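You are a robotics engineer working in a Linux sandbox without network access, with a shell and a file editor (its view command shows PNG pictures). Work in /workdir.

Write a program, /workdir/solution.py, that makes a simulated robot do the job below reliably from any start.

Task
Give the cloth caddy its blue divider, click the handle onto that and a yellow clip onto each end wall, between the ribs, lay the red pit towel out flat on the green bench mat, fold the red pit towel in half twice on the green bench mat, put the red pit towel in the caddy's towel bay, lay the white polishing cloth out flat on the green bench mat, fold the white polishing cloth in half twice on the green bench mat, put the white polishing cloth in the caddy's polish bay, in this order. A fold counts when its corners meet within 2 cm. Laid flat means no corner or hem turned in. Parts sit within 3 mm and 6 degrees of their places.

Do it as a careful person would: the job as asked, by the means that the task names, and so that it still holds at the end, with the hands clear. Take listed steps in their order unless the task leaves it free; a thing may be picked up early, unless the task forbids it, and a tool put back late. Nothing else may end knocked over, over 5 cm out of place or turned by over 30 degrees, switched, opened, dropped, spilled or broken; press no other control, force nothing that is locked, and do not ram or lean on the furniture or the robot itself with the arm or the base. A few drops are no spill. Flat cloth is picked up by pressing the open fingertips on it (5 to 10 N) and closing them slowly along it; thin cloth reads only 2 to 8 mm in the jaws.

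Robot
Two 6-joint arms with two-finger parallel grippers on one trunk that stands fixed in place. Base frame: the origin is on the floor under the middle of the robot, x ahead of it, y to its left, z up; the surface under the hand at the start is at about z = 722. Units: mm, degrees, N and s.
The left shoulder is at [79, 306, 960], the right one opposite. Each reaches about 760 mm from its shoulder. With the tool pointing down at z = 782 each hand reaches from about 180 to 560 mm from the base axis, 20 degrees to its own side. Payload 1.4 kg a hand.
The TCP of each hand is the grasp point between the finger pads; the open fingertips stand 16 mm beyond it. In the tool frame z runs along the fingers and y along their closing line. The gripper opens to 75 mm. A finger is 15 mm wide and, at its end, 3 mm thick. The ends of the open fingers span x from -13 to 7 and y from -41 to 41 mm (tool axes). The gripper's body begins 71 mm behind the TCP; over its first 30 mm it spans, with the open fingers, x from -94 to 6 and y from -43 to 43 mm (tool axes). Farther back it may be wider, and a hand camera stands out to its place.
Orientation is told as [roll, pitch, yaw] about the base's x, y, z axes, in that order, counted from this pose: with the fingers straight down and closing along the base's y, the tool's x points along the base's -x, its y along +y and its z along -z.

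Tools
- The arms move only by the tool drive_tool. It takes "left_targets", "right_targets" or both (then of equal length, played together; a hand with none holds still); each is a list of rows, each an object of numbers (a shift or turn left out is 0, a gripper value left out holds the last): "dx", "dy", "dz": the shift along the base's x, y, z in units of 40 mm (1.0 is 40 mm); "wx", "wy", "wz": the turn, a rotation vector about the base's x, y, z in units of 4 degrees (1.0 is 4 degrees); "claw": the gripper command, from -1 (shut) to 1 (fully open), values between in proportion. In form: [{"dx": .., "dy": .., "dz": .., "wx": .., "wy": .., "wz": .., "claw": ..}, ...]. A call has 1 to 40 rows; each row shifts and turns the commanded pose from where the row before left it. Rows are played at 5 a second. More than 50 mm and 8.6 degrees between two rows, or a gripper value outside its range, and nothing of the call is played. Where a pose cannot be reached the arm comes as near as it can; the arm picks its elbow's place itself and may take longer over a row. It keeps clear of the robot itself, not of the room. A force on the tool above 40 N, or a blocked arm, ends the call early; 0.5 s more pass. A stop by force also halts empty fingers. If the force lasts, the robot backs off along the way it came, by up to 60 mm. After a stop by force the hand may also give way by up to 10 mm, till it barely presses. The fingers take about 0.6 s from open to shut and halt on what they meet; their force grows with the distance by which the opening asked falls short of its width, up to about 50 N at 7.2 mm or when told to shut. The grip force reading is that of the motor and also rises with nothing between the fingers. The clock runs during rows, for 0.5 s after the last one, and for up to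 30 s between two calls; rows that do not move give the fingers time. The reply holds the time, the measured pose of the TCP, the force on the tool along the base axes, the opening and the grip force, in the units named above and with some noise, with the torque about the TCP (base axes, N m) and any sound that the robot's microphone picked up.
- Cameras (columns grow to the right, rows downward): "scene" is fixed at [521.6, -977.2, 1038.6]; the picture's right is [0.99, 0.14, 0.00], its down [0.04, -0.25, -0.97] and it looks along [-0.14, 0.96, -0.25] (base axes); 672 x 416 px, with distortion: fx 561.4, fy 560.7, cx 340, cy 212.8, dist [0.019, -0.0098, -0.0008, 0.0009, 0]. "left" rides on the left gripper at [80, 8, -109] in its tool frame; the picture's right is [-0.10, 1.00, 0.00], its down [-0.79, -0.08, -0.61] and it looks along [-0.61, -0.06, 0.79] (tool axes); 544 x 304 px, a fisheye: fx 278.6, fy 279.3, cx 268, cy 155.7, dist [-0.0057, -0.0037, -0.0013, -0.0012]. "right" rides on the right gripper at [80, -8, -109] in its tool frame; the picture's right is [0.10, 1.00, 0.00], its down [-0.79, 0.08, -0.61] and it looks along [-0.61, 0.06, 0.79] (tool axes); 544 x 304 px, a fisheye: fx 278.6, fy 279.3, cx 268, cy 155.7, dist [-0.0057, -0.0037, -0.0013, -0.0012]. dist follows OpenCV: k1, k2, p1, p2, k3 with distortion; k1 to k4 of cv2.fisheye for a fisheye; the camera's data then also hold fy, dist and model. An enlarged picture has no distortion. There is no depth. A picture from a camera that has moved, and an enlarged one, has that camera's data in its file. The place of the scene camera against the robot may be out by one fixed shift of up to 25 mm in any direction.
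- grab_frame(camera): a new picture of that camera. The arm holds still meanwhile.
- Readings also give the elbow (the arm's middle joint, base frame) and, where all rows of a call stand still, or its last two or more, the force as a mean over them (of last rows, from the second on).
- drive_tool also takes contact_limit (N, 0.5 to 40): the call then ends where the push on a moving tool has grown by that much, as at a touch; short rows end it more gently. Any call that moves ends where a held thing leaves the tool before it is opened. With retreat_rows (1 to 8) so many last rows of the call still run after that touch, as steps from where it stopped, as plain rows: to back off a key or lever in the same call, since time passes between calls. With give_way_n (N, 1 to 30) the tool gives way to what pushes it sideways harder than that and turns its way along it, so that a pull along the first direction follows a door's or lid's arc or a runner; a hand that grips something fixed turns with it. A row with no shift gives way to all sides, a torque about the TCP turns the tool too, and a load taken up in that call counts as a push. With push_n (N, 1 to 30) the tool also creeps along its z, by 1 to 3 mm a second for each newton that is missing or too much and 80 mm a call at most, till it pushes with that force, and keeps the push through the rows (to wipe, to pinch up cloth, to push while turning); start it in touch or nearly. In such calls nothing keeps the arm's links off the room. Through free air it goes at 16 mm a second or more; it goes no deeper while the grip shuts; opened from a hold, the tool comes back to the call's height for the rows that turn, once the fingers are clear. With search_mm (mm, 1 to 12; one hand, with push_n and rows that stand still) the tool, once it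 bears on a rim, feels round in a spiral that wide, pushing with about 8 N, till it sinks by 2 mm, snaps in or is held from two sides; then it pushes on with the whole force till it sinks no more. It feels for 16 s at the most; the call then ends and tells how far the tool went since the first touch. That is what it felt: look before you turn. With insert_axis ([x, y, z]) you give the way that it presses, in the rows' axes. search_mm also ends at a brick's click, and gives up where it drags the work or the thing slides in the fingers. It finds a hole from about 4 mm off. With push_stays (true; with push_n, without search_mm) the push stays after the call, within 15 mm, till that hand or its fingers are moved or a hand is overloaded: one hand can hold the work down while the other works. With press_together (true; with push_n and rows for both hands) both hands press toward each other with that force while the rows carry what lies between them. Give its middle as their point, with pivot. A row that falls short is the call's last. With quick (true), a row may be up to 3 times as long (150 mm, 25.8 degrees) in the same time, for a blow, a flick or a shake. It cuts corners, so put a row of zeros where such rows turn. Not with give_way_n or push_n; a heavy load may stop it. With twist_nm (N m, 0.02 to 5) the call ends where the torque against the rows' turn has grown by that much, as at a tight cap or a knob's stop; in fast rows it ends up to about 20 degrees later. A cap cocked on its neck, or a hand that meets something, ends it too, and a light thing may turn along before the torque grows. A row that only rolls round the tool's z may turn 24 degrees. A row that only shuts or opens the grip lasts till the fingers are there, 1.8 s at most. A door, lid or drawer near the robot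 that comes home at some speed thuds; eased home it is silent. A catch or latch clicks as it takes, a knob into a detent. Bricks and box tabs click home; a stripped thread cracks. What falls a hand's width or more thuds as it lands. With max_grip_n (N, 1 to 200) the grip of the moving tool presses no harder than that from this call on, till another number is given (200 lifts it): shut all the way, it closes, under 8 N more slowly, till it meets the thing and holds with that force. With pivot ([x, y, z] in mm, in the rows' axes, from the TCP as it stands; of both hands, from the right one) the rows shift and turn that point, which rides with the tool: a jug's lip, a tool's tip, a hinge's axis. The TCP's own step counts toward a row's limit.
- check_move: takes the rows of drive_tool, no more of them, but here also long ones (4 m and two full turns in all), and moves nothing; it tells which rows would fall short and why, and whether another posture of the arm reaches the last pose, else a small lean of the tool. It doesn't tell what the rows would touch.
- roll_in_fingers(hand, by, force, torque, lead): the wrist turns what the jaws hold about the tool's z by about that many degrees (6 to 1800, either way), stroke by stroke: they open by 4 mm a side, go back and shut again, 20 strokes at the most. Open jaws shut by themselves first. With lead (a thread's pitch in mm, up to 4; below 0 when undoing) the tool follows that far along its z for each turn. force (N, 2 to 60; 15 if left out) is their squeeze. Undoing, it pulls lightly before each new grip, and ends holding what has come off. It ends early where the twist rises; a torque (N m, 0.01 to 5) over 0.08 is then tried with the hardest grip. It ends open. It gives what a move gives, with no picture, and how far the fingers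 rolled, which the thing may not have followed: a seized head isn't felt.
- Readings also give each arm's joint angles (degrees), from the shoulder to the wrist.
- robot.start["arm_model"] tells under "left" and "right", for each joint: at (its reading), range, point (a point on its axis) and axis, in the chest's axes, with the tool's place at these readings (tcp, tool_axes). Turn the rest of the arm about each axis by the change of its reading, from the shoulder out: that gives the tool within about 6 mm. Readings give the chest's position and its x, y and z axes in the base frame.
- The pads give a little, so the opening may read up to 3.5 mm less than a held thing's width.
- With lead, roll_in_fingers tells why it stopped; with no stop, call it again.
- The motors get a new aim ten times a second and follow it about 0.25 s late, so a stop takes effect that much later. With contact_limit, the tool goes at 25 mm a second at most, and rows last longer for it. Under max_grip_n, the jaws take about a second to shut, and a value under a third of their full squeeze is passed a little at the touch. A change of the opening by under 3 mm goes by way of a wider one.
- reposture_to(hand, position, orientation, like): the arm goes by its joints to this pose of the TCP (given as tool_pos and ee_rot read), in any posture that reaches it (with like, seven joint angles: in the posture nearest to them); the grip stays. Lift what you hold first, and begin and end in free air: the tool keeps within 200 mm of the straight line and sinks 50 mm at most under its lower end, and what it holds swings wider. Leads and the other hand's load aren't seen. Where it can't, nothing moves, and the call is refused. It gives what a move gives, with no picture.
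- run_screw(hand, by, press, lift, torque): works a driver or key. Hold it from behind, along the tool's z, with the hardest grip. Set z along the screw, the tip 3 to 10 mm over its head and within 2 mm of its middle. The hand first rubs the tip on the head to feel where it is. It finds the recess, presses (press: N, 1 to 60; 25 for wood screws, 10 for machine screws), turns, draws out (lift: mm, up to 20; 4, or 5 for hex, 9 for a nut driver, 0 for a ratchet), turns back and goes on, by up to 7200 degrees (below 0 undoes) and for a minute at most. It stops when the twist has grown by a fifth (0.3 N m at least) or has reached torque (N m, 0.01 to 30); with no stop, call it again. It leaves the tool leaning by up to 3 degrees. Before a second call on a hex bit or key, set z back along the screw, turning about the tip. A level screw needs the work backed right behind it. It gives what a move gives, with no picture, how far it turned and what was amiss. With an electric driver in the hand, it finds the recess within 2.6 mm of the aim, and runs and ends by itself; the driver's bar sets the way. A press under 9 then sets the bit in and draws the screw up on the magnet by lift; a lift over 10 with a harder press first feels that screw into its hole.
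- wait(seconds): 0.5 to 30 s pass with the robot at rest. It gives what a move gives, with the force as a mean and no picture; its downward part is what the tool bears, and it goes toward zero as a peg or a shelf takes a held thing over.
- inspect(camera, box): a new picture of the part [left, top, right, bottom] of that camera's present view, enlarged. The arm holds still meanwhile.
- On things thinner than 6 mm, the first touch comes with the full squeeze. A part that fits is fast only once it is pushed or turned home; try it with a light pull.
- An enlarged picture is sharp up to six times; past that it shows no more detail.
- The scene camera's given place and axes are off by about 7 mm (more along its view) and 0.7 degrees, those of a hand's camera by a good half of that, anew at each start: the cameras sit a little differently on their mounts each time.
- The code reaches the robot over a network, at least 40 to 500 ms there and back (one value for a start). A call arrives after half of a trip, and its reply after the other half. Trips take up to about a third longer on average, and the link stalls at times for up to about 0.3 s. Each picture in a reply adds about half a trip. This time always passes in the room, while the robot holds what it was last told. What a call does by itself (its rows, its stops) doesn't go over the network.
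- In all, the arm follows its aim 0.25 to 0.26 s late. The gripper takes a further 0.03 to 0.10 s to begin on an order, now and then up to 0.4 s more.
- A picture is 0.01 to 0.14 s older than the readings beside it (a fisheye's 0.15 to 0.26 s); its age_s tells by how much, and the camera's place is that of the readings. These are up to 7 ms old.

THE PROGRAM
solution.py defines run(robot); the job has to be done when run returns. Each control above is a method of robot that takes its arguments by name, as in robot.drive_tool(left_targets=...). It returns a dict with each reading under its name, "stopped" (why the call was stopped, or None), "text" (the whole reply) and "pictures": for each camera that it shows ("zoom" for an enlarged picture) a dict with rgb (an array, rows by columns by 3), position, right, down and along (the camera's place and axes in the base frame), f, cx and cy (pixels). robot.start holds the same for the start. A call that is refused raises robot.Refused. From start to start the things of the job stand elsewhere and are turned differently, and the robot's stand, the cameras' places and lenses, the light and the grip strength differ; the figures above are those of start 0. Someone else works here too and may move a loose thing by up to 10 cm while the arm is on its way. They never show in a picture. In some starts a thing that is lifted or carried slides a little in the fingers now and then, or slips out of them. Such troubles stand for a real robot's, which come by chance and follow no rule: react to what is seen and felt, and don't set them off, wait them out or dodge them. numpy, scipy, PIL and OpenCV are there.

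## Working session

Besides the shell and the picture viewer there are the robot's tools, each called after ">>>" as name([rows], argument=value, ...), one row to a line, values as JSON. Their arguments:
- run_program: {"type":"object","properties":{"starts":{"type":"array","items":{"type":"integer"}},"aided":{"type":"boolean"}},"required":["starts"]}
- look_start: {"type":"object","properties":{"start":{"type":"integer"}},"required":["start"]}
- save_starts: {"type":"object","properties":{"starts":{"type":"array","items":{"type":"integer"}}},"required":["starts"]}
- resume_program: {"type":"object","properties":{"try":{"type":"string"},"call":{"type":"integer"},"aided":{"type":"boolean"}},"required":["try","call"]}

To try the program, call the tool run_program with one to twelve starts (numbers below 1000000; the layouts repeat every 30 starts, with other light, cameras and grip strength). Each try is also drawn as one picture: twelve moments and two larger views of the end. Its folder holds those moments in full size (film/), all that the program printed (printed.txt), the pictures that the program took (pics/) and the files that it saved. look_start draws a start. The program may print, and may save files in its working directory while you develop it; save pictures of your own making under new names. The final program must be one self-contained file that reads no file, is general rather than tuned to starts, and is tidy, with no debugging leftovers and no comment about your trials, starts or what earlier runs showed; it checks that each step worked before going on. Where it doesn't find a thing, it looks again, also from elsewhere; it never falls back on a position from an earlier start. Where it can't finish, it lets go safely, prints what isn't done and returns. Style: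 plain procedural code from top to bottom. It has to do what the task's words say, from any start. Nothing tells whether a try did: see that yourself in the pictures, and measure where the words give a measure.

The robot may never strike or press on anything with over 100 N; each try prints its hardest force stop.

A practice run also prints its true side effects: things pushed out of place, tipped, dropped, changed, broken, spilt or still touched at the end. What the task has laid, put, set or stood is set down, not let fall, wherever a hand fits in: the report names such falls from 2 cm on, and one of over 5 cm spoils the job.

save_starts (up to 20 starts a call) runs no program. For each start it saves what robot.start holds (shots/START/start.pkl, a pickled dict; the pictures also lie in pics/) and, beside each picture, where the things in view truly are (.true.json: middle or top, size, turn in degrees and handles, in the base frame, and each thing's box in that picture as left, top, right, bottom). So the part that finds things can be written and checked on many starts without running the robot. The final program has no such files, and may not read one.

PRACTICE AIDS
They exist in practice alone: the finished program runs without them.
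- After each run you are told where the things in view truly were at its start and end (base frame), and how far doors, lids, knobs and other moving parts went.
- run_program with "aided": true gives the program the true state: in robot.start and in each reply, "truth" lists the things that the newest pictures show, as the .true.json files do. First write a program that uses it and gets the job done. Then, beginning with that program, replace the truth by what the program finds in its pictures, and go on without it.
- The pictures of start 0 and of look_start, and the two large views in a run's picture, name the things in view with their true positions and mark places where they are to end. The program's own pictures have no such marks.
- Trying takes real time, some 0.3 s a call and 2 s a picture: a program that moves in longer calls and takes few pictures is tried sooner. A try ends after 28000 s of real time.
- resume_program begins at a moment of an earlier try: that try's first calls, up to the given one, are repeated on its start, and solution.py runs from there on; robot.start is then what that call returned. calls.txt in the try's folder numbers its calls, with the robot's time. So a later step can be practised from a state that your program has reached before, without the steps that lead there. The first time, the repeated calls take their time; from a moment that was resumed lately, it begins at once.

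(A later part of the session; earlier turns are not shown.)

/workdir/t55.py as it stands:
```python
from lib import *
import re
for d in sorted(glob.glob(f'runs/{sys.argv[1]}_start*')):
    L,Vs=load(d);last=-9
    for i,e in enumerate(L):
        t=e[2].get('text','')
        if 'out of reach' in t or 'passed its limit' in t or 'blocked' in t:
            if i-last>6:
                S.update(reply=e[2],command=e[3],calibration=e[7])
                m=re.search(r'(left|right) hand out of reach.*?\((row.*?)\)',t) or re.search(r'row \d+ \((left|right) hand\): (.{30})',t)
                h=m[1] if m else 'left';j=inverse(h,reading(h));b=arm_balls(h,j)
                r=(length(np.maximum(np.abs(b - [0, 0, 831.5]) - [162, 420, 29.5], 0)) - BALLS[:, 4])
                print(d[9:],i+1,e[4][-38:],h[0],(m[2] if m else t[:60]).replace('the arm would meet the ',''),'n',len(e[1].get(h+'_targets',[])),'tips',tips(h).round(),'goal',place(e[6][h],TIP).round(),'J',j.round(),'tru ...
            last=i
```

```bash
cd /workdir; grep -v "locate\|rest\|  true\|lifted\|shut\|uneven\|placed" /tmp/mock_start0/log.txt | cut -c1-200 | tail -22; grep -v "locate\|rest\|  true\|lifted\|shut\|uneven\|placed" /tmp/mock_start1/log.txt | cut -c1-200 | tail -12; python3 t55.py 020 | tail -12 | cut -c1-260
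```

```text
145 line [-0.1  0.4]
151 SHAPE 0.47 True stray 1.5 [122.8 252.0 122.9 252.0]
152 HEMS est [0.0 0.0] [0.0 0.0] true [-126.0   -2.1] [-126.0   -2.1]
152 wipe [('l', [-44, 121], [-36.0, -7.0], 0), ('r', [-59, -107], [-11.0, -9.0], 0)]
158 SHAPE 0.47 True stray 0.9 [122.4 253.1 122.9 253.0]
159 HEMS est [0.0 0.0] [0.0 0.0] true [-126.0   -1.8] [-126.0   -1.8]
159 wipe [('r', [-19, 126], [10.0, -10.0], 0)]
165 SHAPE 0.47 True stray 0.91 [122.8 253.2 122.5 253.1]
166 HEMS est [0.0 0.0] [0.0 0.0] true [-126.0   -2.1] [-126.0   -2.1]
166 ===== fold2 403.8 46 {'grasp': 56.0, 'depth': 56.0, 'shift': 1.0, 'comb': 8.0, 'slope': 0.45}
168 line [-0.3  0.2]
172 STACK fold gap 182 (2,129)(-127,131)(-129,2) z [3 3 3 3] 0.5
174 SHAPE 0.23 True stray 1.87 [121.0 120.8 123.5 123.3]
175 STACK seen gap 182 (2,129)(-127,131)(-129,2) z [3 3 3 3] 0.5 est 15 (-2,131)(-2,128)(-3,129)(7,140)(4,140) stroke (-1,9)
175 GAP 15.04
175 ===== stow 424.6 35 0.7 1
178 stow 7.4 right [-0.0 -1.0  0.0] 97.64
181 STACK stowed gap 178 (2,126)(-124,128)(-126,2) z [3 3 3 3] 0.5
183 bay 0.5138673 0
183 SETTLE True
183 STACK settled gap 178 (2,126)(-124,128)(-126,2) z [3 3 3 3] 0.5
183 END sim 453.0 real 16.24 cpu 16.42
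144 line [0.5 0.5]
148 STACK fold gap 182 (1,129)(-128,130)(-129,1) z [3 3 3 3] 0.5
152 SHAPE 0.25 True stray 2.0 [125.6 127.5 128.1 127.5]
153 STACK seen gap 182 (1,129)(-128,130)(-129,1) z [3 3 3 3] 0.5 est 10 (-1,129)(-2,128)(-3,129)(-7,135)(-10,135) stroke (-7,6)
153 GAP 10.82
153 ===== stow 384.6 32 0.45 1
156 stow 5.01 right [-0.0 -1.0  0.0] 101.84
159 STACK stowed gap 178 (1,126)(-125,126)(-126,1) z [3 3 3 3] 0.5
161 bay 0.0 0
161 SETTLE False
161 STACK settled gap 178 (1,126)(-125,127)(-126,1) z [3 3 3 3] 0.5
161 END sim 412.0 real 15.28 cpu 15.41
start157 273 do>lay_flat>spread>drop_cloth>send r row 6: robot's body; short by 7.0 mm and 4.0 degrees n 16 tips [ 283.0 -232.0  745.0] goal [ 278.0 -229.0  808.0] J [ 44.0  19.0 158.0  -6.0 138.0  83.0] trunk 5 9 F [3.0, 0.1, -3.2] mat [ 385.0 -175.0]
start161 50 do>lay_flat>pull_out>draw_along>send l the force on the tool passed i n 6 tips [ 510.0 -113.0  730.0] goal [ 527.0 -112.0  731.0] J [-43.0  63.0  73.0  -1.0  90.0   1.0] trunk 198 2 F [1.8, -1.1, 0.0] mat [ 434.0 -225.0]
start161 67 do>lay_flat>pull_out>draw_along>send r the force on the tool passed i n 6 tips [ 314.0 -330.0  729.0] goal [ 291.0 -335.0  729.0] J [-21.0  26.0 138.0  16.0  86.0  76.0] trunk 76 15 F [-2.4, 0.3, 0.5] mat [ 434.0 -224.0]
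```

>>> run_program(starts=[180,184,186,198,202,204,208,181,187,191,205,209], aided=true)

```text
start 180: the program ran to its end; ended at 708 s after 272 calls; force stops 0; side effects: none; picture: runs/021_start180/film.png
truly, at the start (base frame, mm): blue divider middle [625.0, -100.0, 757.0], turned -90.0 degrees; carrying handle middle [335.0, 93.0, 736.0], turned -90.0 degrees; yellow label clip middle [412.0, 131.0, 735.0], turned -90.0 degrees; yellow label clip middle [426.0, 54.0, 735.0], turned 91.0 degrees; red pit towel middle [673.0, -449.0, 739.0], its own corners [[630.0, -424.0, 725.0], [612.0, -538.0, 728.0], [759.0, -400.0, 725.0], [642.0, -322.0, 726.0]], 40% lying open; green bench mat top [435.0, -175.0, 724.0], turned -90.0 degrees; caddy's towel bay top [549.0, 93.0, 726.0], turned -90.0 degrees; white polishing cloth middle [355.0, -444.0, 739.0], its own corners [[276.0, -385.0, 742.0], [272.0, -447.0, 736.0], [431.0, -481.0, 723.0], [404.0, -357.0, 723.0]], 25% lying open; caddy's polish bay top [371.0, 93.0, 726.0], turned -90.0 degrees; green club t-shirt middle [418.0, 356.0, 748.0], its own corners (two of the hem, then the upper outer ends) [[524.0, 305.0, 724.0], [429.0, 400.0, 724.0], [426.0, 369.0, 728.0], [461.0, 267.0, 723.0]], the middle of its top edge [352.0, 372.0, 726.0], 22% lying open; cloth caddy middle [460.0, 93.0, 744.0], turned -90.0 degrees; folded blue t-shirt middle [688.0, 364.0, 753.0], turned -89.0 degrees; folded blue t-shirt middle [685.0, 367.0, 732.0], turned -91.0 degrees
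truly, at the end (base frame, mm): blue divider middle [625.0, -100.0, 757.0], turned -90.0 degrees; carrying handle middle [335.0, 93.0, 736.0], turned -90.0 degrees; yellow label clip middle [412.0, 131.0, 735.0], turned -90.0 degrees; yellow label clip middle [426.0, 54.0, 735.0], turned 91.0 degrees; red pit towel middle [519.0, -165.0, 733.0], its own corners [[498.0, -45.0, 734.0], [478.0, -300.0, 748.0], [605.0, -277.0, 729.0], [598.0, -49.0, 734.0]], 53% lying open; green bench mat top [435.0, -175.0, 724.0], turned -90.0 degrees; caddy's towel bay top [549.0, 93.0, 726.0], turned -90.0 degrees; white polishing cloth middle [355.0, -444.0, 739.0], its own corners [[276.0, -385.0, 742.0], [272.0, -447.0, 736.0], [431.0, -481.0, 723.0], [404.0, -357.0, 723.0]], 25% lying open; caddy's polish bay top [371.0, 93.0, 726.0], turned -90.0 degrees; green club t-shirt middle [418.0, 356.0, 748.0], its own corners (two of the hem, then the upper outer ends) [[524.0, 305.0, 724.0], [429.0, 400.0, 724.0], [426.0, 369.0, 728.0], [461.0, 267.0, 723.0]], the middle of its top edge [352.0, 372.0, 726.0], 22% lying open; cloth caddy middle [460.0, 93.0, 744.0], turned -90.0 degrees

start 184: the program ran to its end; ended at 754 s after 305 calls; force stops 0; side effects: none; picture: runs/021_start184/film.png
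truly, at the start (base frame, mm): blue divider middle [575.0, -150.0, 757.0], turned -90.0 degrees; carrying handle middle [285.0, 43.0, 736.0], turned -90.0 degrees; yellow label clip middle [362.0, 81.0, 735.0], turned -90.0 degrees; yellow label clip middle [362.0, 5.0, 735.0], turned -90.0 degrees; red pit towel middle [609.0, -449.0, 737.0], its own corners [[523.0, -430.0, 725.0], [525.0, -525.0, 730.0], [717.0, -459.0, 725.0], [651.0, -302.0, 726.0]], 51% lying open; green bench mat top [385.0, -225.0, 724.0], turned -90.0 degrees; caddy's towel bay top [499.0, 43.0, 726.0], turned -90.0 degrees; white polishing cloth middle [357.0, -480.0, 738.0], its own corners [[277.0, -414.0, 735.0], [270.0, -480.0, 735.0], [425.0, -526.0, 723.0], [423.0, -400.0, 723.0]], 29% lying open; caddy's polish bay top [321.0, 43.0, 726.0], turned -90.0 degrees; green club t-shirt middle [367.0, 307.0, 748.0], its own corners (two of the hem, then the upper outer ends) [[474.0, 255.0, 724.0], [379.0, 350.0, 724.0], [376.0, 319.0, 728.0], [411.0, 218.0, 723.0]], the middle of its top edge [301.0, 322.0, 726.0], 22% lying open; folded blue t-shirt middle [638.0, 314.0, 753.0], turned -89.0 degrees; folded blue t-shirt middle [635.0, 318.0, 732.0], turned -91.0 degrees; cloth caddy middle [410.0, 43.0, 744.0], turned -90.0 degrees
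truly, at the end (base frame, mm): blue divider middle [575.0, -150.0, 757.0], turned -90.0 degrees; carrying handle middle [285.0, 43.0, 736.0], turned -90.0 degrees; yellow label clip middle [363.0, 80.0, 735.0], turned -90.0 degrees; yellow label clip middle [362.0, 4.0, 735.0], turned -90.0 degrees; red pit towel middle [503.0, 37.0, 739.0], its own corners [[429.0, -9.0, 742.0], [445.0, -2.0, 729.0], [439.0, -15.0, 729.0], [432.0, -25.0, 733.0]], 27% lying open; green bench mat top [385.0, -225.0, 724.0], turned -90.0 degrees; caddy's towel bay top [499.0, 42.0, 726.0], turned -90.0 degrees; white polishing cloth middle [357.0, -480.0, 738.0], its own corners [[277.0, -414.0, 735.0], [270.0, -480.0, 735.0], [425.0, -526.0, 723.0], [423.0, -400.0, 723.0]], 29% lying open; caddy's polish bay top [321.0, 42.0, 726.0], turned -90.0 degrees; cloth caddy middle [410.0, 42.0, 744.0], turned -90.0 degrees; green club t-shirt middle [367.0, 307.0, 748.0], its own corners (two of the hem, then the upper outer ends) [[474.0, 255.0, 724.0], [379.0, 350.0, 724.0], [376.0, 319.0, 728.0], [411.0, 218.0, 723.0]], the middle of its top edge [301.0, 322.0, 726.0], 22% lying open; folded blue t-shirt middle [638.0, 314.0, 753.0], turned -89.0 degrees; folded blue t-shirt middle [635.0, 318.0, 732.0], turned -91.0 degrees

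start 186: the program ran to its end; ended at 742 s after 305 calls; force stops 0; side effects: none; picture: runs/021_start186/film.png
truly, at the start (base frame, mm): blue divider middle [625.0, -150.0, 757.0], turned -90.0 degrees; carrying handle middle [352.0, 33.0, 736.0], turned -176.0 degrees; yellow label clip middle [412.0, 81.0, 735.0], turned -90.0 degrees; yellow label clip middle [412.0, 5.0, 735.0], turned -90.0 degrees; red pit towel middle [654.0, -497.0, 740.0], its own corners [[597.0, -468.0, 726.0], [591.0, -585.0, 728.0], [740.0, -446.0, 725.0], [619.0, -374.0, 726.0]], 38% lying open; green bench mat top [435.0, -225.0, 724.0], turned -90.0 degrees; caddy's towel bay top [549.0, 43.0, 726.0], turned -90.0 degrees; white polishing cloth middle [398.0, -493.0, 739.0], its own corners [[294.0, -452.0, 733.0], [331.0, -494.0, 743.0], [452.0, -508.0, 724.0], [461.0, -414.0, 736.0]], 24% lying open; caddy's polish bay top [371.0, 43.0, 726.0], turned -90.0 degrees; green club t-shirt middle [418.0, 306.0, 748.0], its own corners (two of the hem, then the upper outer ends) [[524.0, 255.0, 724.0], [429.0, 350.0, 724.0], [426.0, 319.0, 728.0], [461.0, 217.0, 723.0]], the middle of its top edge [352.0, 322.0, 726.0], 22% lying open; folded blue t-shirt middle [688.0, 314.0, 753.0], turned -89.0 degrees; folded blue t-shirt middle [685.0, 317.0, 732.0], turned -91.0 degrees; cloth caddy middle [460.0, 43.0, 744.0], turned -90.0 degrees
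truly, at the end (base frame, mm): blue divider middle [625.0, -150.0, 757.0], turned -90.0 degrees; carrying handle middle [352.0, 31.0, 736.0], turned -177.0 degrees; yellow label clip middle [413.0, 78.0, 735.0], turned -91.0 degrees; yellow label clip middle [412.0, 2.0, 735.0], turned -91.0 degrees; red pit towel middle [548.0, 35.0, 740.0], its own corners [[484.0, -27.0, 737.0], [491.0, -35.0, 731.0], [489.0, -15.0, 729.0], [487.0, -16.0, 747.0]], 26% lying open; green bench mat top [435.0, -225.0, 724.0], turned -90.0 degrees; caddy's towel bay top [549.0, 39.0, 726.0], turned -91.0 degrees; white polishing cloth middle [399.0, -492.0, 739.0], its own corners [[294.0, -451.0, 734.0], [331.0, -494.0, 743.0], [452.0, -507.0, 723.0], [446.0, -407.0, 737.0]], 23% lying open; caddy's polish bay top [371.0, 41.0, 726.0], turned -91.0 degrees; cloth caddy middle [460.0, 40.0, 744.0], turned -91.0 degrees; green club t-shirt middle [418.0, 306.0, 748.0], its own corners (two of the hem, then the upper outer ends) [[524.0, 255.0, 724.0], [429.0, 350.0, 724.0], [426.0, 319.0, 728.0], [461.0, 217.0, 723.0]], the middle of its top edge [352.0, 322.0, 726.0], 22% lying open; folded blue t-shirt middle [688.0, 314.0, 753.0], turned -89.0 degrees; folded blue t-shirt middle [685.0, 317.0, 732.0], turned -91.0 degrees

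start 198: the program ran to its end; ended at 537 s after 204 calls; force stops 1, the hardest at 40 N; side effects: none; picture: runs/021_start198/film.png
truly, at the start (base frame, mm): blue divider middle [575.0, -100.0, 757.0], turned -90.0 degrees; carrying handle middle [285.0, 93.0, 736.0], turned -90.0 degrees; yellow label clip middle [362.0, 131.0, 735.0], turned -90.0 degrees; yellow label clip middle [362.0, 55.0, 735.0], turned -90.0 degrees; red pit towel middle [618.0, -464.0, 739.0], its own corners [[551.0, -411.0, 725.0], [516.0, -502.0, 727.0], [718.0, -496.0, 726.0], [689.0, -332.0, 726.0]], 48% lying open; green bench mat top [385.0, -175.0, 724.0], turned -90.0 degrees; caddy's towel bay top [499.0, 93.0, 726.0], turned -90.0 degrees; white polishing cloth middle [303.0, -451.0, 738.0], its own corners [[233.0, -398.0, 726.0], [237.0, -466.0, 744.0], [375.0, -479.0, 723.0], [357.0, -363.0, 723.0]], 25% lying open; caddy's polish bay top [321.0, 93.0, 726.0], turned -90.0 degrees; cloth caddy middle [410.0, 93.0, 744.0], turned -90.0 degrees; green club t-shirt middle [367.0, 357.0, 748.0], its own corners (two of the hem, then the upper outer ends) [[474.0, 305.0, 724.0], [379.0, 400.0, 724.0], [376.0, 369.0, 728.0], [411.0, 268.0, 723.0]], the middle of its top edge [301.0, 372.0, 726.0], 22% lying open
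truly, at the end (base frame, mm): blue divider middle [575.0, -100.0, 757.0], turned -90.0 degrees; carrying handle middle [285.0, 93.0, 736.0], turned -90.0 degrees; yellow label clip middle [362.0, 131.0, 735.0], turned -90.0 degrees; yellow label clip middle [362.0, 55.0, 735.0], turned -90.0 degrees; red pit towel middle [409.0, -179.0, 729.0], its own corners [[538.0, -63.0, 727.0], [509.0, -321.0, 733.0], [344.0, -290.0, 744.0], [347.0, -41.0, 735.0]], 81% lying open; green bench mat top [385.0, -175.0, 724.0], turned -90.0 degrees; caddy's towel bay top [499.0, 93.0, 726.0], turned -90.0 degrees; white polishing cloth middle [303.0, -451.0, 738.0], its own corners [[233.0, -398.0, 726.0], [237.0, -466.0, 744.0], [375.0, -479.0, 723.0], [357.0, -363.0, 723.0]], 25% lying open; caddy's polish bay top [321.0, 93.0, 726.0], turned -90.0 degrees; green club t-shirt middle [367.0, 357.0, 748.0], its own corners (two of the hem, then the upper outer ends) [[474.0, 305.0, 724.0], [379.0, 400.0, 724.0], [376.0, 369.0, 728.0], [411.0, 268.0, 723.0]], the middle of its top edge [301.0, 372.0, 726.0], 22% lying open; cloth caddy middle [410.0, 93.0, 744.0], turned -90.0 degrees; folded blue t-shirt middle [638.0, 364.0, 753.0], turned -89.0 degrees; folded blue t-shirt middle [635.0, 368.0, 732.0], turned -91.0 degrees

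start 202: the program ran to its end; ended at 743 s after 281 calls; force stops 0; side effects: none; picture: runs/021_start202/film.png
truly, at the start (base frame, mm): blue divider middle [575.0, -100.0, 757.0], turned -90.0 degrees; carrying handle middle [257.0, 110.0, 736.0], turned -72.0 degrees; yellow label clip middle [362.0, 131.0, 735.0], turned -90.0 degrees; yellow label clip middle [366.0, 74.0, 735.0], turned 37.0 degrees; red pit towel middle [548.0, -412.0, 736.0], its own corners [[470.0, -382.0, 725.0], [464.0, -488.0, 728.0], [684.0, -469.0, 728.0], [582.0, -262.0, 726.0]], 55% lying open; green bench mat top [385.0, -175.0, 724.0], turned -90.0 degrees; caddy's towel bay top [499.0, 93.0, 726.0], turned -90.0 degrees; white polishing cloth middle [331.0, -420.0, 739.0], its own corners [[241.0, -374.0, 744.0], [254.0, -421.0, 737.0], [407.0, -455.0, 723.0], [379.0, -336.0, 726.0]], 24% lying open; caddy's polish bay top [321.0, 93.0, 726.0], turned -90.0 degrees; cloth caddy middle [410.0, 93.0, 744.0], turned -90.0 degrees; green club t-shirt middle [367.0, 357.0, 748.0], its own corners (two of the hem, then the upper outer ends) [[474.0, 305.0, 724.0], [379.0, 400.0, 724.0], [376.0, 369.0, 728.0], [411.0, 268.0, 723.0]], the middle of its top edge [301.0, 372.0, 726.0], 22% lying open
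truly, at the end (base frame, mm): blue divider middle [575.0, -100.0, 757.0], turned -90.0 degrees; carrying handle middle [257.0, 110.0, 736.0], turned -72.0 degrees; yellow label clip middle [362.0, 131.0, 735.0], turned -90.0 degrees; yellow label clip middle [366.0, 74.0, 735.0], turned 37.0 degrees; red pit towel middle [408.0, -163.0, 732.0], its own corners [[292.0, -30.0, 735.0], [471.0, -182.0, 727.0], [539.0, -270.0, 727.0], [288.0, -264.0, 731.0]], 65% lying open; green bench mat top [385.0, -175.0, 724.0], turned -90.0 degrees; caddy's towel bay top [499.0, 93.0, 726.0], turned -90.0 degrees; white polishing cloth middle [330.0, -421.0, 739.0], its own corners [[241.0, -375.0, 744.0], [253.0, -420.0, 737.0], [407.0, -455.0, 723.0], [363.0, -333.0, 726.0]], 24% lying open; caddy's polish bay top [321.0, 93.0, 726.0], turned -90.0 degrees; green club t-shirt middle [367.0, 357.0, 748.0], its own corners (two of the hem, then the upper outer ends) [[474.0, 305.0, 724.0], [379.0, 400.0, 724.0], [376.0, 369.0, 728.0], [411.0, 268.0, 723.0]], the middle of its top edge [301.0, 372.0, 726.0], 22% lying open; cloth caddy middle [410.0, 93.0, 744.0], turned -90.0 degrees; folded blue t-shirt middle [638.0, 364.0, 753.0], turned -89.0 degrees; folded blue t-shirt middle [635.0, 368.0, 732.0], turned -91.0 degrees

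start 204: the program ran to its end; ended at 816 s after 306 calls; force stops 0; side effects: none; picture: runs/021_start204/film.png
truly, at the start (base frame, mm): blue divider middle [675.0, -100.0, 757.0], turned -90.0 degrees; carrying handle middle [385.0, 93.0, 736.0], turned -90.0 degrees; yellow label clip middle [462.0, 131.0, 735.0], turned -90.0 degrees; yellow label clip middle [467.0, 35.0, 735.0], turned -94.0 degrees; red pit towel middle [667.0, -427.0, 736.0], its own corners [[593.0, -379.0, 725.0], [561.0, -463.0, 725.0], [775.0, -454.0, 725.0], [749.0, -298.0, 727.0]], 51% lying open; green bench mat top [485.0, -175.0, 724.0], turned -90.0 degrees; caddy's towel bay top [599.0, 93.0, 726.0], turned -90.0 degrees; white polishing cloth middle [436.0, -417.0, 739.0], its own corners [[342.0, -370.0, 736.0], [352.0, -425.0, 737.0], [510.0, -450.0, 723.0], [478.0, -325.0, 726.0]], 27% lying open; caddy's polish bay top [421.0, 93.0, 726.0], turned -90.0 degrees; green club t-shirt middle [468.0, 356.0, 748.0], its own corners (two of the hem, then the upper outer ends) [[574.0, 305.0, 724.0], [479.0, 400.0, 724.0], [476.0, 369.0, 728.0], [511.0, 267.0, 723.0]], the middle of its top edge [402.0, 372.0, 726.0], 22% lying open; cloth caddy middle [510.0, 93.0, 744.0], turned -90.0 degrees
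truly, at the end (base frame, mm): blue divider middle [675.0, -100.0, 757.0], turned -90.0 degrees; carrying handle middle [384.0, 92.0, 736.0], turned -92.0 degrees; yellow label clip middle [462.0, 130.0, 735.0], turned -90.0 degrees; yellow label clip middle [467.0, 34.0, 735.0], turned -94.0 degrees; red pit towel middle [600.0, 93.0, 743.0], its own corners [[540.0, 29.0, 735.0], [542.0, 37.0, 732.0], [549.0, 45.0, 729.0], [540.0, 33.0, 746.0]], 25% lying open; green bench mat top [485.0, -175.0, 724.0], turned -90.0 degrees; caddy's towel bay top [599.0, 92.0, 726.0], turned -90.0 degrees; white polishing cloth middle [436.0, -417.0, 739.0], its own corners [[342.0, -370.0, 736.0], [352.0, -425.0, 737.0], [510.0, -450.0, 723.0], [478.0, -325.0, 726.0]], 27% lying open; caddy's polish bay top [421.0, 93.0, 726.0], turned -90.0 degrees; cloth caddy middle [510.0, 92.0, 744.0], turned -90.0 degrees; green club t-shirt middle [468.0, 356.0, 748.0], its own corners (two of the hem, then the upper outer ends) [[574.0, 305.0, 724.0], [479.0, 400.0, 724.0], [476.0, 369.0, 728.0], [511.0, 267.0, 723.0]], the middle of its top edge [402.0, 372.0, 726.0], 22% lying open; folded blue t-shirt middle [738.0, 364.0, 753.0], turned -89.0 degrees; folded blue t-shirt middle [735.0, 367.0, 732.0], turned -91.0 degrees

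start 208: the program ran to its end; ended at 901 s after 314 calls; force stops 0; side effects: none; picture: runs/021_start208/film.png
truly, at the start (base frame, mm): blue divider middle [575.0, -150.0, 757.0], turned -90.0 degrees; carrying handle middle [285.0, 43.0, 736.0], turned -90.0 degrees; yellow label clip middle [362.0, 81.0, 735.0], turned -90.0 degrees; yellow label clip middle [346.0, 2.0, 735.0], turned 81.0 degrees; red pit towel middle [632.0, -489.0, 737.0], its own corners [[545.0, -437.0, 725.0], [526.0, -514.0, 728.0], [729.0, -529.0, 725.0], [724.0, -368.0, 727.0]], 52% lying open; green bench mat top [385.0, -225.0, 724.0], turned -90.0 degrees; caddy's towel bay top [499.0, 43.0, 726.0], turned -90.0 degrees; white polishing cloth middle [324.0, -478.0, 738.0], its own corners [[243.0, -423.0, 723.0], [251.0, -500.0, 747.0], [397.0, -519.0, 723.0], [370.0, -383.0, 725.0]], 27% lying open; caddy's polish bay top [321.0, 43.0, 726.0], turned -90.0 degrees; cloth caddy middle [410.0, 43.0, 744.0], turned -90.0 degrees; green club t-shirt middle [367.0, 307.0, 748.0], its own corners (two of the hem, then the upper outer ends) [[474.0, 255.0, 724.0], [379.0, 350.0, 724.0], [376.0, 319.0, 728.0], [411.0, 218.0, 723.0]], the middle of its top edge [301.0, 322.0, 726.0], 22% lying open
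truly, at the end (base frame, mm): blue divider middle [575.0, -150.0, 757.0], turned -90.0 degrees; carrying handle middle [286.0, 42.0, 736.0], turned -91.0 degrees; yellow label clip middle [363.0, 79.0, 735.0], turned -91.0 degrees; yellow label clip middle [346.0, 0.0, 735.0], turned 80.0 degrees; red pit towel middle [519.0, 57.0, 746.0], its own corners [[439.0, 38.0, 750.0], [471.0, 45.0, 729.0], [493.0, 29.0, 729.0], [502.0, 29.0, 729.0]], 23% lying open; green bench mat top [385.0, -225.0, 724.0], turned -90.0 degrees; caddy's towel bay top [500.0, 40.0, 726.0], turned -91.0 degrees; white polishing cloth middle [324.0, -478.0, 738.0], its own corners [[243.0, -423.0, 723.0], [251.0, -500.0, 747.0], [397.0, -519.0, 723.0], [370.0, -383.0, 725.0]], 27% lying open; caddy's polish bay top [322.0, 42.0, 726.0], turned -91.0 degrees; cloth caddy middle [411.0, 41.0, 744.0], turned -91.0 degrees; green club t-shirt middle [367.0, 307.0, 748.0], its own corners (two of the hem, then the upper outer ends) [[474.0, 255.0, 724.0], [379.0, 350.0, 724.0], [376.0, 319.0, 728.0], [411.0, 218.0, 723.0]], the middle of its top edge [301.0, 322.0, 726.0], 22% lying open; folded blue t-shirt middle [638.0, 314.0, 753.0], turned -89.0 degrees; folded blue t-shirt middle [635.0, 318.0, 732.0], turned -91.0 degrees

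start 181: the program ran to its end; ended at 732 s after 270 calls; force stops 0; side effects: none; picture: runs/021_start181/film.png
truly, at the start (base frame, mm): blue divider middle [575.0, -150.0, 757.0], turned -90.0 degrees; carrying handle middle [285.0, 43.0, 736.0], turned -90.0 degrees; yellow label clip middle [347.0, 64.0, 735.0], turned 147.0 degrees; yellow label clip middle [362.0, 5.0, 735.0], turned -90.0 degrees; red pit towel middle [607.0, -461.0, 740.0], its own corners [[581.0, -412.0, 726.0], [517.0, -519.0, 725.0], [729.0, -517.0, 727.0], [652.0, -339.0, 726.0]], 44% lying open; green bench mat top [385.0, -225.0, 724.0], turned -90.0 degrees; caddy's towel bay top [499.0, 43.0, 726.0], turned -90.0 degrees; white polishing cloth middle [372.0, -487.0, 737.0], its own corners [[312.0, -423.0, 723.0], [294.0, -476.0, 736.0], [440.0, -542.0, 723.0], [450.0, -437.0, 723.0]], 26% lying open; caddy's polish bay top [321.0, 43.0, 726.0], turned -90.0 degrees; green club t-shirt middle [367.0, 307.0, 748.0], its own corners (two of the hem, then the upper outer ends) [[474.0, 255.0, 724.0], [379.0, 350.0, 724.0], [376.0, 319.0, 728.0], [411.0, 218.0, 723.0]], the middle of its top edge [301.0, 322.0, 726.0], 22% lying open; folded blue t-shirt middle [638.0, 314.0, 753.0], turned -89.0 degrees; folded blue t-shirt middle [635.0, 318.0, 732.0], turned -91.0 degrees; cloth caddy middle [410.0, 43.0, 744.0], turned -90.0 degrees
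truly, at the end (base frame, mm): blue divider middle [575.0, -150.0, 757.0], turned -90.0 degrees; carrying handle middle [285.0, 43.0, 736.0], turned -90.0 degrees; yellow label clip middle [347.0, 64.0, 735.0], turned 147.0 degrees; yellow label clip middle [362.0, 5.0, 735.0], turned -90.0 degrees; red pit towel middle [607.0, -461.0, 740.0], its own corners [[581.0, -412.0, 726.0], [517.0, -519.0, 725.0], [729.0, -517.0, 727.0], [652.0, -339.0, 726.0]], 44% lying open; green bench mat top [385.0, -225.0, 724.0], turned -90.0 degrees; caddy's towel bay top [499.0, 42.0, 726.0], turned -90.0 degrees; white polishing cloth middle [507.0, 43.0, 735.0], its own corners [[450.0, -4.0, 727.0], [434.0, -6.0, 737.0], [430.0, 3.0, 733.0], [467.0, -6.0, 731.0]], 25% lying open; caddy's polish bay top [321.0, 43.0, 726.0], turned -90.0 degrees; cloth caddy middle [410.0, 43.0, 744.0], turned -90.0 degrees; green club t-shirt middle [367.0, 307.0, 748.0], its own corners (two of the hem, then the upper outer ends) [[474.0, 255.0, 724.0], [379.0, 350.0, 724.0], [376.0, 319.0, 728.0], [411.0, 218.0, 723.0]], the middle of its top edge [301.0, 322.0, 726.0], 22% lying open; folded blue t-shirt middle [638.0, 314.0, 753.0], turned -89.0 degrees; folded blue t-shirt middle [635.0, 318.0, 732.0], turned -91.0 degrees

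start 187: the program ran to its end; ended at 835 s after 298 calls; force stops 0; side effects: none; picture: runs/021_start187/film.png
truly, at the start (base frame, mm): blue divider middle [575.0, -100.0, 757.0], turned -90.0 degrees; carrying handle middle [288.0, 76.0, 736.0], turned -16.0 degrees; yellow label clip middle [363.0, 91.0, 735.0], turned -122.0 degrees; yellow label clip middle [368.0, 32.0, 735.0], turned -1.0 degrees; red pit towel middle [593.0, -452.0, 738.0], its own corners [[523.0, -432.0, 725.0], [518.0, -536.0, 731.0], [710.0, -531.0, 726.0], [622.0, -299.0, 726.0]], 51% lying open; green bench mat top [385.0, -175.0, 724.0], turned -90.0 degrees; caddy's towel bay top [499.0, 93.0, 726.0], turned -90.0 degrees; white polishing cloth middle [303.0, -438.0, 738.0], its own corners [[223.0, -394.0, 727.0], [225.0, -476.0, 737.0], [374.0, -443.0, 723.0], [337.0, -344.0, 723.0]], 27% lying open; caddy's polish bay top [321.0, 93.0, 726.0], turned -90.0 degrees; cloth caddy middle [410.0, 93.0, 744.0], turned -90.0 degrees; green club t-shirt middle [368.0, 356.0, 748.0], its own corners (two of the hem, then the upper outer ends) [[474.0, 305.0, 724.0], [379.0, 400.0, 724.0], [376.0, 369.0, 728.0], [411.0, 267.0, 723.0]], the middle of its top edge [302.0, 372.0, 726.0], 22% lying open
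truly, at the end (base frame, mm): blue divider middle [575.0, -100.0, 757.0], turned -90.0 degrees; carrying handle middle [288.0, 76.0, 736.0], turned -16.0 degrees; yellow label clip middle [363.0, 91.0, 735.0], turned -122.0 degrees; yellow label clip middle [368.0, 32.0, 735.0], turned -1.0 degrees; red pit towel middle [593.0, -452.0, 738.0], its own corners [[523.0, -432.0, 725.0], [518.0, -536.0, 731.0], [710.0, -531.0, 726.0], [622.0, -299.0, 726.0]], 51% lying open; green bench mat top [385.0, -175.0, 724.0], turned -90.0 degrees; caddy's towel bay top [499.0, 93.0, 726.0], turned -90.0 degrees; white polishing cloth middle [500.0, 101.0, 738.0], its own corners [[443.0, 63.0, 729.0], [478.0, 70.0, 727.0], [432.0, 51.0, 736.0], [449.0, 63.0, 727.0]], 24% lying open; caddy's polish bay top [321.0, 93.0, 726.0], turned -90.0 degrees; cloth caddy middle [410.0, 93.0, 744.0], turned -90.0 degrees; green club t-shirt middle [368.0, 356.0, 748.0], its own corners (two of the hem, then the upper outer ends) [[474.0, 305.0, 724.0], [379.0, 400.0, 724.0], [376.0, 369.0, 728.0], [411.0, 267.0, 723.0]], the middle of its top edge [302.0, 372.0, 726.0], 22% lying open; folded blue t-shirt middle [638.0, 364.0, 753.0], turned -89.0 degrees; folded blue t-shirt middle [635.0, 367.0, 732.0], turned -91.0 degrees

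start 191: the program ran to its end; ended at 903 s after 325 calls; force stops 0; side effects: none; picture: runs/021_start191/film.png
truly, at the start (base frame, mm): blue divider middle [625.0, -150.0, 757.0], turned -90.0 degrees; carrying handle middle [365.0, 57.0, 736.0], turned -88.0 degrees; yellow label clip middle [412.0, 81.0, 735.0], turned -90.0 degrees; yellow label clip middle [412.0, 5.0, 735.0], turned -90.0 degrees; red pit towel middle [630.0, -479.0, 735.0], its own corners [[547.0, -436.0, 725.0], [519.0, -520.0, 731.0], [718.0, -506.0, 725.0], [717.0, -349.0, 725.0]], 54% lying open; green bench mat top [435.0, -225.0, 724.0], turned -90.0 degrees; caddy's towel bay top [549.0, 43.0, 726.0], turned -90.0 degrees; white polishing cloth middle [400.0, -476.0, 739.0], its own corners [[330.0, -419.0, 735.0], [319.0, -478.0, 739.0], [472.0, -505.0, 723.0], [443.0, -386.0, 725.0]], 25% lying open; caddy's polish bay top [371.0, 43.0, 726.0], turned -90.0 degrees; green club t-shirt middle [418.0, 306.0, 748.0], its own corners (two of the hem, then the upper outer ends) [[524.0, 255.0, 724.0], [429.0, 350.0, 724.0], [426.0, 319.0, 728.0], [461.0, 217.0, 723.0]], the middle of its top edge [352.0, 322.0, 726.0], 22% lying open; folded blue t-shirt middle [688.0, 314.0, 753.0], turned -89.0 degrees; folded blue t-shirt middle [685.0, 317.0, 732.0], turned -91.0 degrees; cloth caddy middle [460.0, 43.0, 744.0], turned -90.0 degrees
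truly, at the end (base frame, mm): blue divider middle [625.0, -150.0, 757.0], turned -90.0 degrees; carrying handle middle [365.0, 57.0, 736.0], turned -88.0 degrees; yellow label clip middle [412.0, 81.0, 735.0], turned -90.0 degrees; yellow label clip middle [412.0, 5.0, 735.0], turned -90.0 degrees; red pit towel middle [630.0, -479.0, 735.0], its own corners [[547.0, -436.0, 725.0], [519.0, -520.0, 731.0], [718.0, -506.0, 725.0], [717.0, -349.0, 725.0]], 54% lying open; green bench mat top [435.0, -225.0, 724.0], turned -90.0 degrees; caddy's towel bay top [549.0, 43.0, 726.0], turned -90.0 degrees; white polishing cloth middle [547.0, 46.0, 737.0], its own corners [[474.0, 1.0, 747.0], [510.0, 5.0, 727.0], [488.0, 5.0, 732.0], [499.0, -11.0, 729.0]], 23% lying open; caddy's polish bay top [371.0, 43.0, 726.0], turned -90.0 degrees; cloth caddy middle [460.0, 43.0, 744.0], turned -90.0 degrees; green club t-shirt middle [418.0, 306.0, 748.0], its own corners (two of the hem, then the upper outer ends) [[524.0, 255.0, 724.0], [429.0, 350.0, 724.0], [426.0, 319.0, 728.0], [461.0, 217.0, 723.0]], the middle of its top edge [352.0, 322.0, 726.0], 22% lying open; folded blue t-shirt middle [688.0, 314.0, 753.0], turned -89.0 degrees; folded blue t-shirt middle [685.0, 317.0, 732.0], turned -91.0 degrees

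start 205: the program ran to its end; ended at 877 s after 333 calls; force stops 0; side effects: none; picture: runs/021_start205/film.png
truly, at the start (base frame, mm): blue divider middle [625.0, -200.0, 757.0], turned -90.0 degrees; carrying handle middle [346.0, -19.0, 736.0], turned -2.0 degrees; yellow label clip middle [412.0, 31.0, 735.0], turned -90.0 degrees; yellow label clip middle [412.0, -45.0, 735.0], turned -90.0 degrees; red pit towel middle [623.0, -510.0, 738.0], its own corners [[530.0, -505.0, 725.0], [543.0, -595.0, 731.0], [728.0, -508.0, 726.0], [676.0, -386.0, 726.0]], 47% lying open; green bench mat top [435.0, -275.0, 724.0], turned -90.0 degrees; caddy's towel bay top [549.0, -7.0, 726.0], turned -90.0 degrees; white polishing cloth middle [359.0, -521.0, 739.0], its own corners [[279.0, -474.0, 723.0], [274.0, -536.0, 733.0], [444.0, -551.0, 723.0], [451.0, -475.0, 735.0]], 25% lying open; caddy's polish bay top [371.0, -7.0, 726.0], turned -90.0 degrees; green club t-shirt middle [417.0, 257.0, 748.0], its own corners (two of the hem, then the upper outer ends) [[524.0, 205.0, 724.0], [429.0, 300.0, 724.0], [426.0, 269.0, 728.0], [461.0, 168.0, 723.0]], the middle of its top edge [351.0, 272.0, 726.0], 22% lying open; folded blue t-shirt middle [688.0, 264.0, 753.0], turned -89.0 degrees; folded blue t-shirt middle [685.0, 268.0, 732.0], turned -91.0 degrees; cloth caddy middle [460.0, -7.0, 744.0], turned -90.0 degrees
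truly, at the end (base frame, mm): blue divider middle [625.0, -200.0, 757.0], turned -90.0 degrees; carrying handle middle [346.0, -19.0, 736.0], turned -2.0 degrees; yellow label clip middle [412.0, 31.0, 735.0], turned -90.0 degrees; yellow label clip middle [412.0, -45.0, 735.0], turned -90.0 degrees; red pit towel middle [623.0, -510.0, 738.0], its own corners [[530.0, -505.0, 725.0], [543.0, -595.0, 731.0], [728.0, -508.0, 726.0], [676.0, -386.0, 726.0]], 47% lying open; green bench mat top [435.0, -275.0, 724.0], turned -90.0 degrees; caddy's towel bay top [549.0, -7.0, 726.0], turned -90.0 degrees; white polishing cloth middle [411.0, -271.0, 726.0], its own corners [[536.0, -146.0, 725.0], [284.0, -140.0, 728.0], [281.0, -396.0, 725.0], [529.0, -396.0, 725.0]], 98% lying open; caddy's polish bay top [371.0, -7.0, 726.0], turned -90.0 degrees; green club t-shirt middle [417.0, 257.0, 748.0], its own corners (two of the hem, then the upper outer ends) [[524.0, 205.0, 724.0], [429.0, 300.0, 724.0], [426.0, 269.0, 728.0], [461.0, 168.0, 723.0]], the middle of its top edge [351.0, 272.0, 726.0], 22% lying open; cloth caddy middle [460.0, -7.0, 744.0], turned -90.0 degrees

start 209: the program ran to its end; ended at 824 s after 292 calls; force stops 0; side effects: none; picture: runs/021_start209/film.png
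truly, at the start (base frame, mm): blue divider middle [675.0, -150.0, 757.0], turned -90.0 degrees; carrying handle middle [372.0, 44.0, 736.0], turned -93.0 degrees; yellow label clip middle [462.0, 81.0, 735.0], turned -90.0 degrees; yellow label clip middle [462.0, 5.0, 735.0], turned -90.0 degrees; red pit towel middle [635.0, -517.0, 739.0], its own corners [[559.0, -485.0, 725.0], [549.0, -585.0, 730.0], [741.0, -541.0, 725.0], [686.0, -376.0, 727.0]], 46% lying open; green bench mat top [485.0, -225.0, 724.0], turned -90.0 degrees; caddy's towel bay top [599.0, 43.0, 726.0], turned -90.0 degrees; white polishing cloth middle [416.0, -490.0, 740.0], its own corners [[330.0, -437.0, 746.0], [343.0, -491.0, 742.0], [487.0, -530.0, 723.0], [468.0, -404.0, 723.0]], 25% lying open; caddy's polish bay top [421.0, 43.0, 726.0], turned -90.0 degrees; green club t-shirt middle [467.0, 307.0, 748.0], its own corners (two of the hem, then the upper outer ends) [[574.0, 255.0, 724.0], [479.0, 350.0, 724.0], [476.0, 319.0, 728.0], [511.0, 218.0, 723.0]], the middle of its top edge [401.0, 322.0, 726.0], 22% lying open; folded blue t-shirt middle [738.0, 314.0, 753.0], turned -89.0 degrees; folded blue t-shirt middle [735.0, 318.0, 732.0], turned -91.0 degrees; cloth caddy middle [510.0, 43.0, 744.0], turned -90.0 degrees
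truly, at the end (base frame, mm): blue divider middle [675.0, -150.0, 757.0], turned -90.0 degrees; carrying handle middle [372.0, 44.0, 736.0], turned -93.0 degrees; yellow label clip middle [462.0, 81.0, 735.0], turned -90.0 degrees; yellow label clip middle [462.0, 5.0, 735.0], turned -90.0 degrees; red pit towel middle [635.0, -517.0, 739.0], its own corners [[559.0, -485.0, 725.0], [549.0, -585.0, 730.0], [741.0, -541.0, 725.0], [686.0, -376.0, 727.0]], 46% lying open; green bench mat top [485.0, -225.0, 724.0], turned -90.0 degrees; caddy's towel bay top [599.0, 43.0, 726.0], turned -90.0 degrees; white polishing cloth middle [476.0, -211.0, 727.0], its own corners [[591.0, -87.0, 725.0], [397.0, -88.0, 726.0], [387.0, -343.0, 725.0], [605.0, -330.0, 725.0]], 87% lying open; caddy's polish bay top [421.0, 43.0, 726.0], turned -90.0 degrees; green club t-shirt middle [467.0, 307.0, 748.0], its own corners (two of the hem, then the upper outer ends) [[574.0, 255.0, 724.0], [479.0, 350.0, 724.0], [476.0, 319.0, 728.0], [511.0, 218.0, 723.0]], the middle of its top edge [401.0, 322.0, 726.0], 22% lying open; cloth caddy middle [510.0, 43.0, 744.0], turned -90.0 degrees
```

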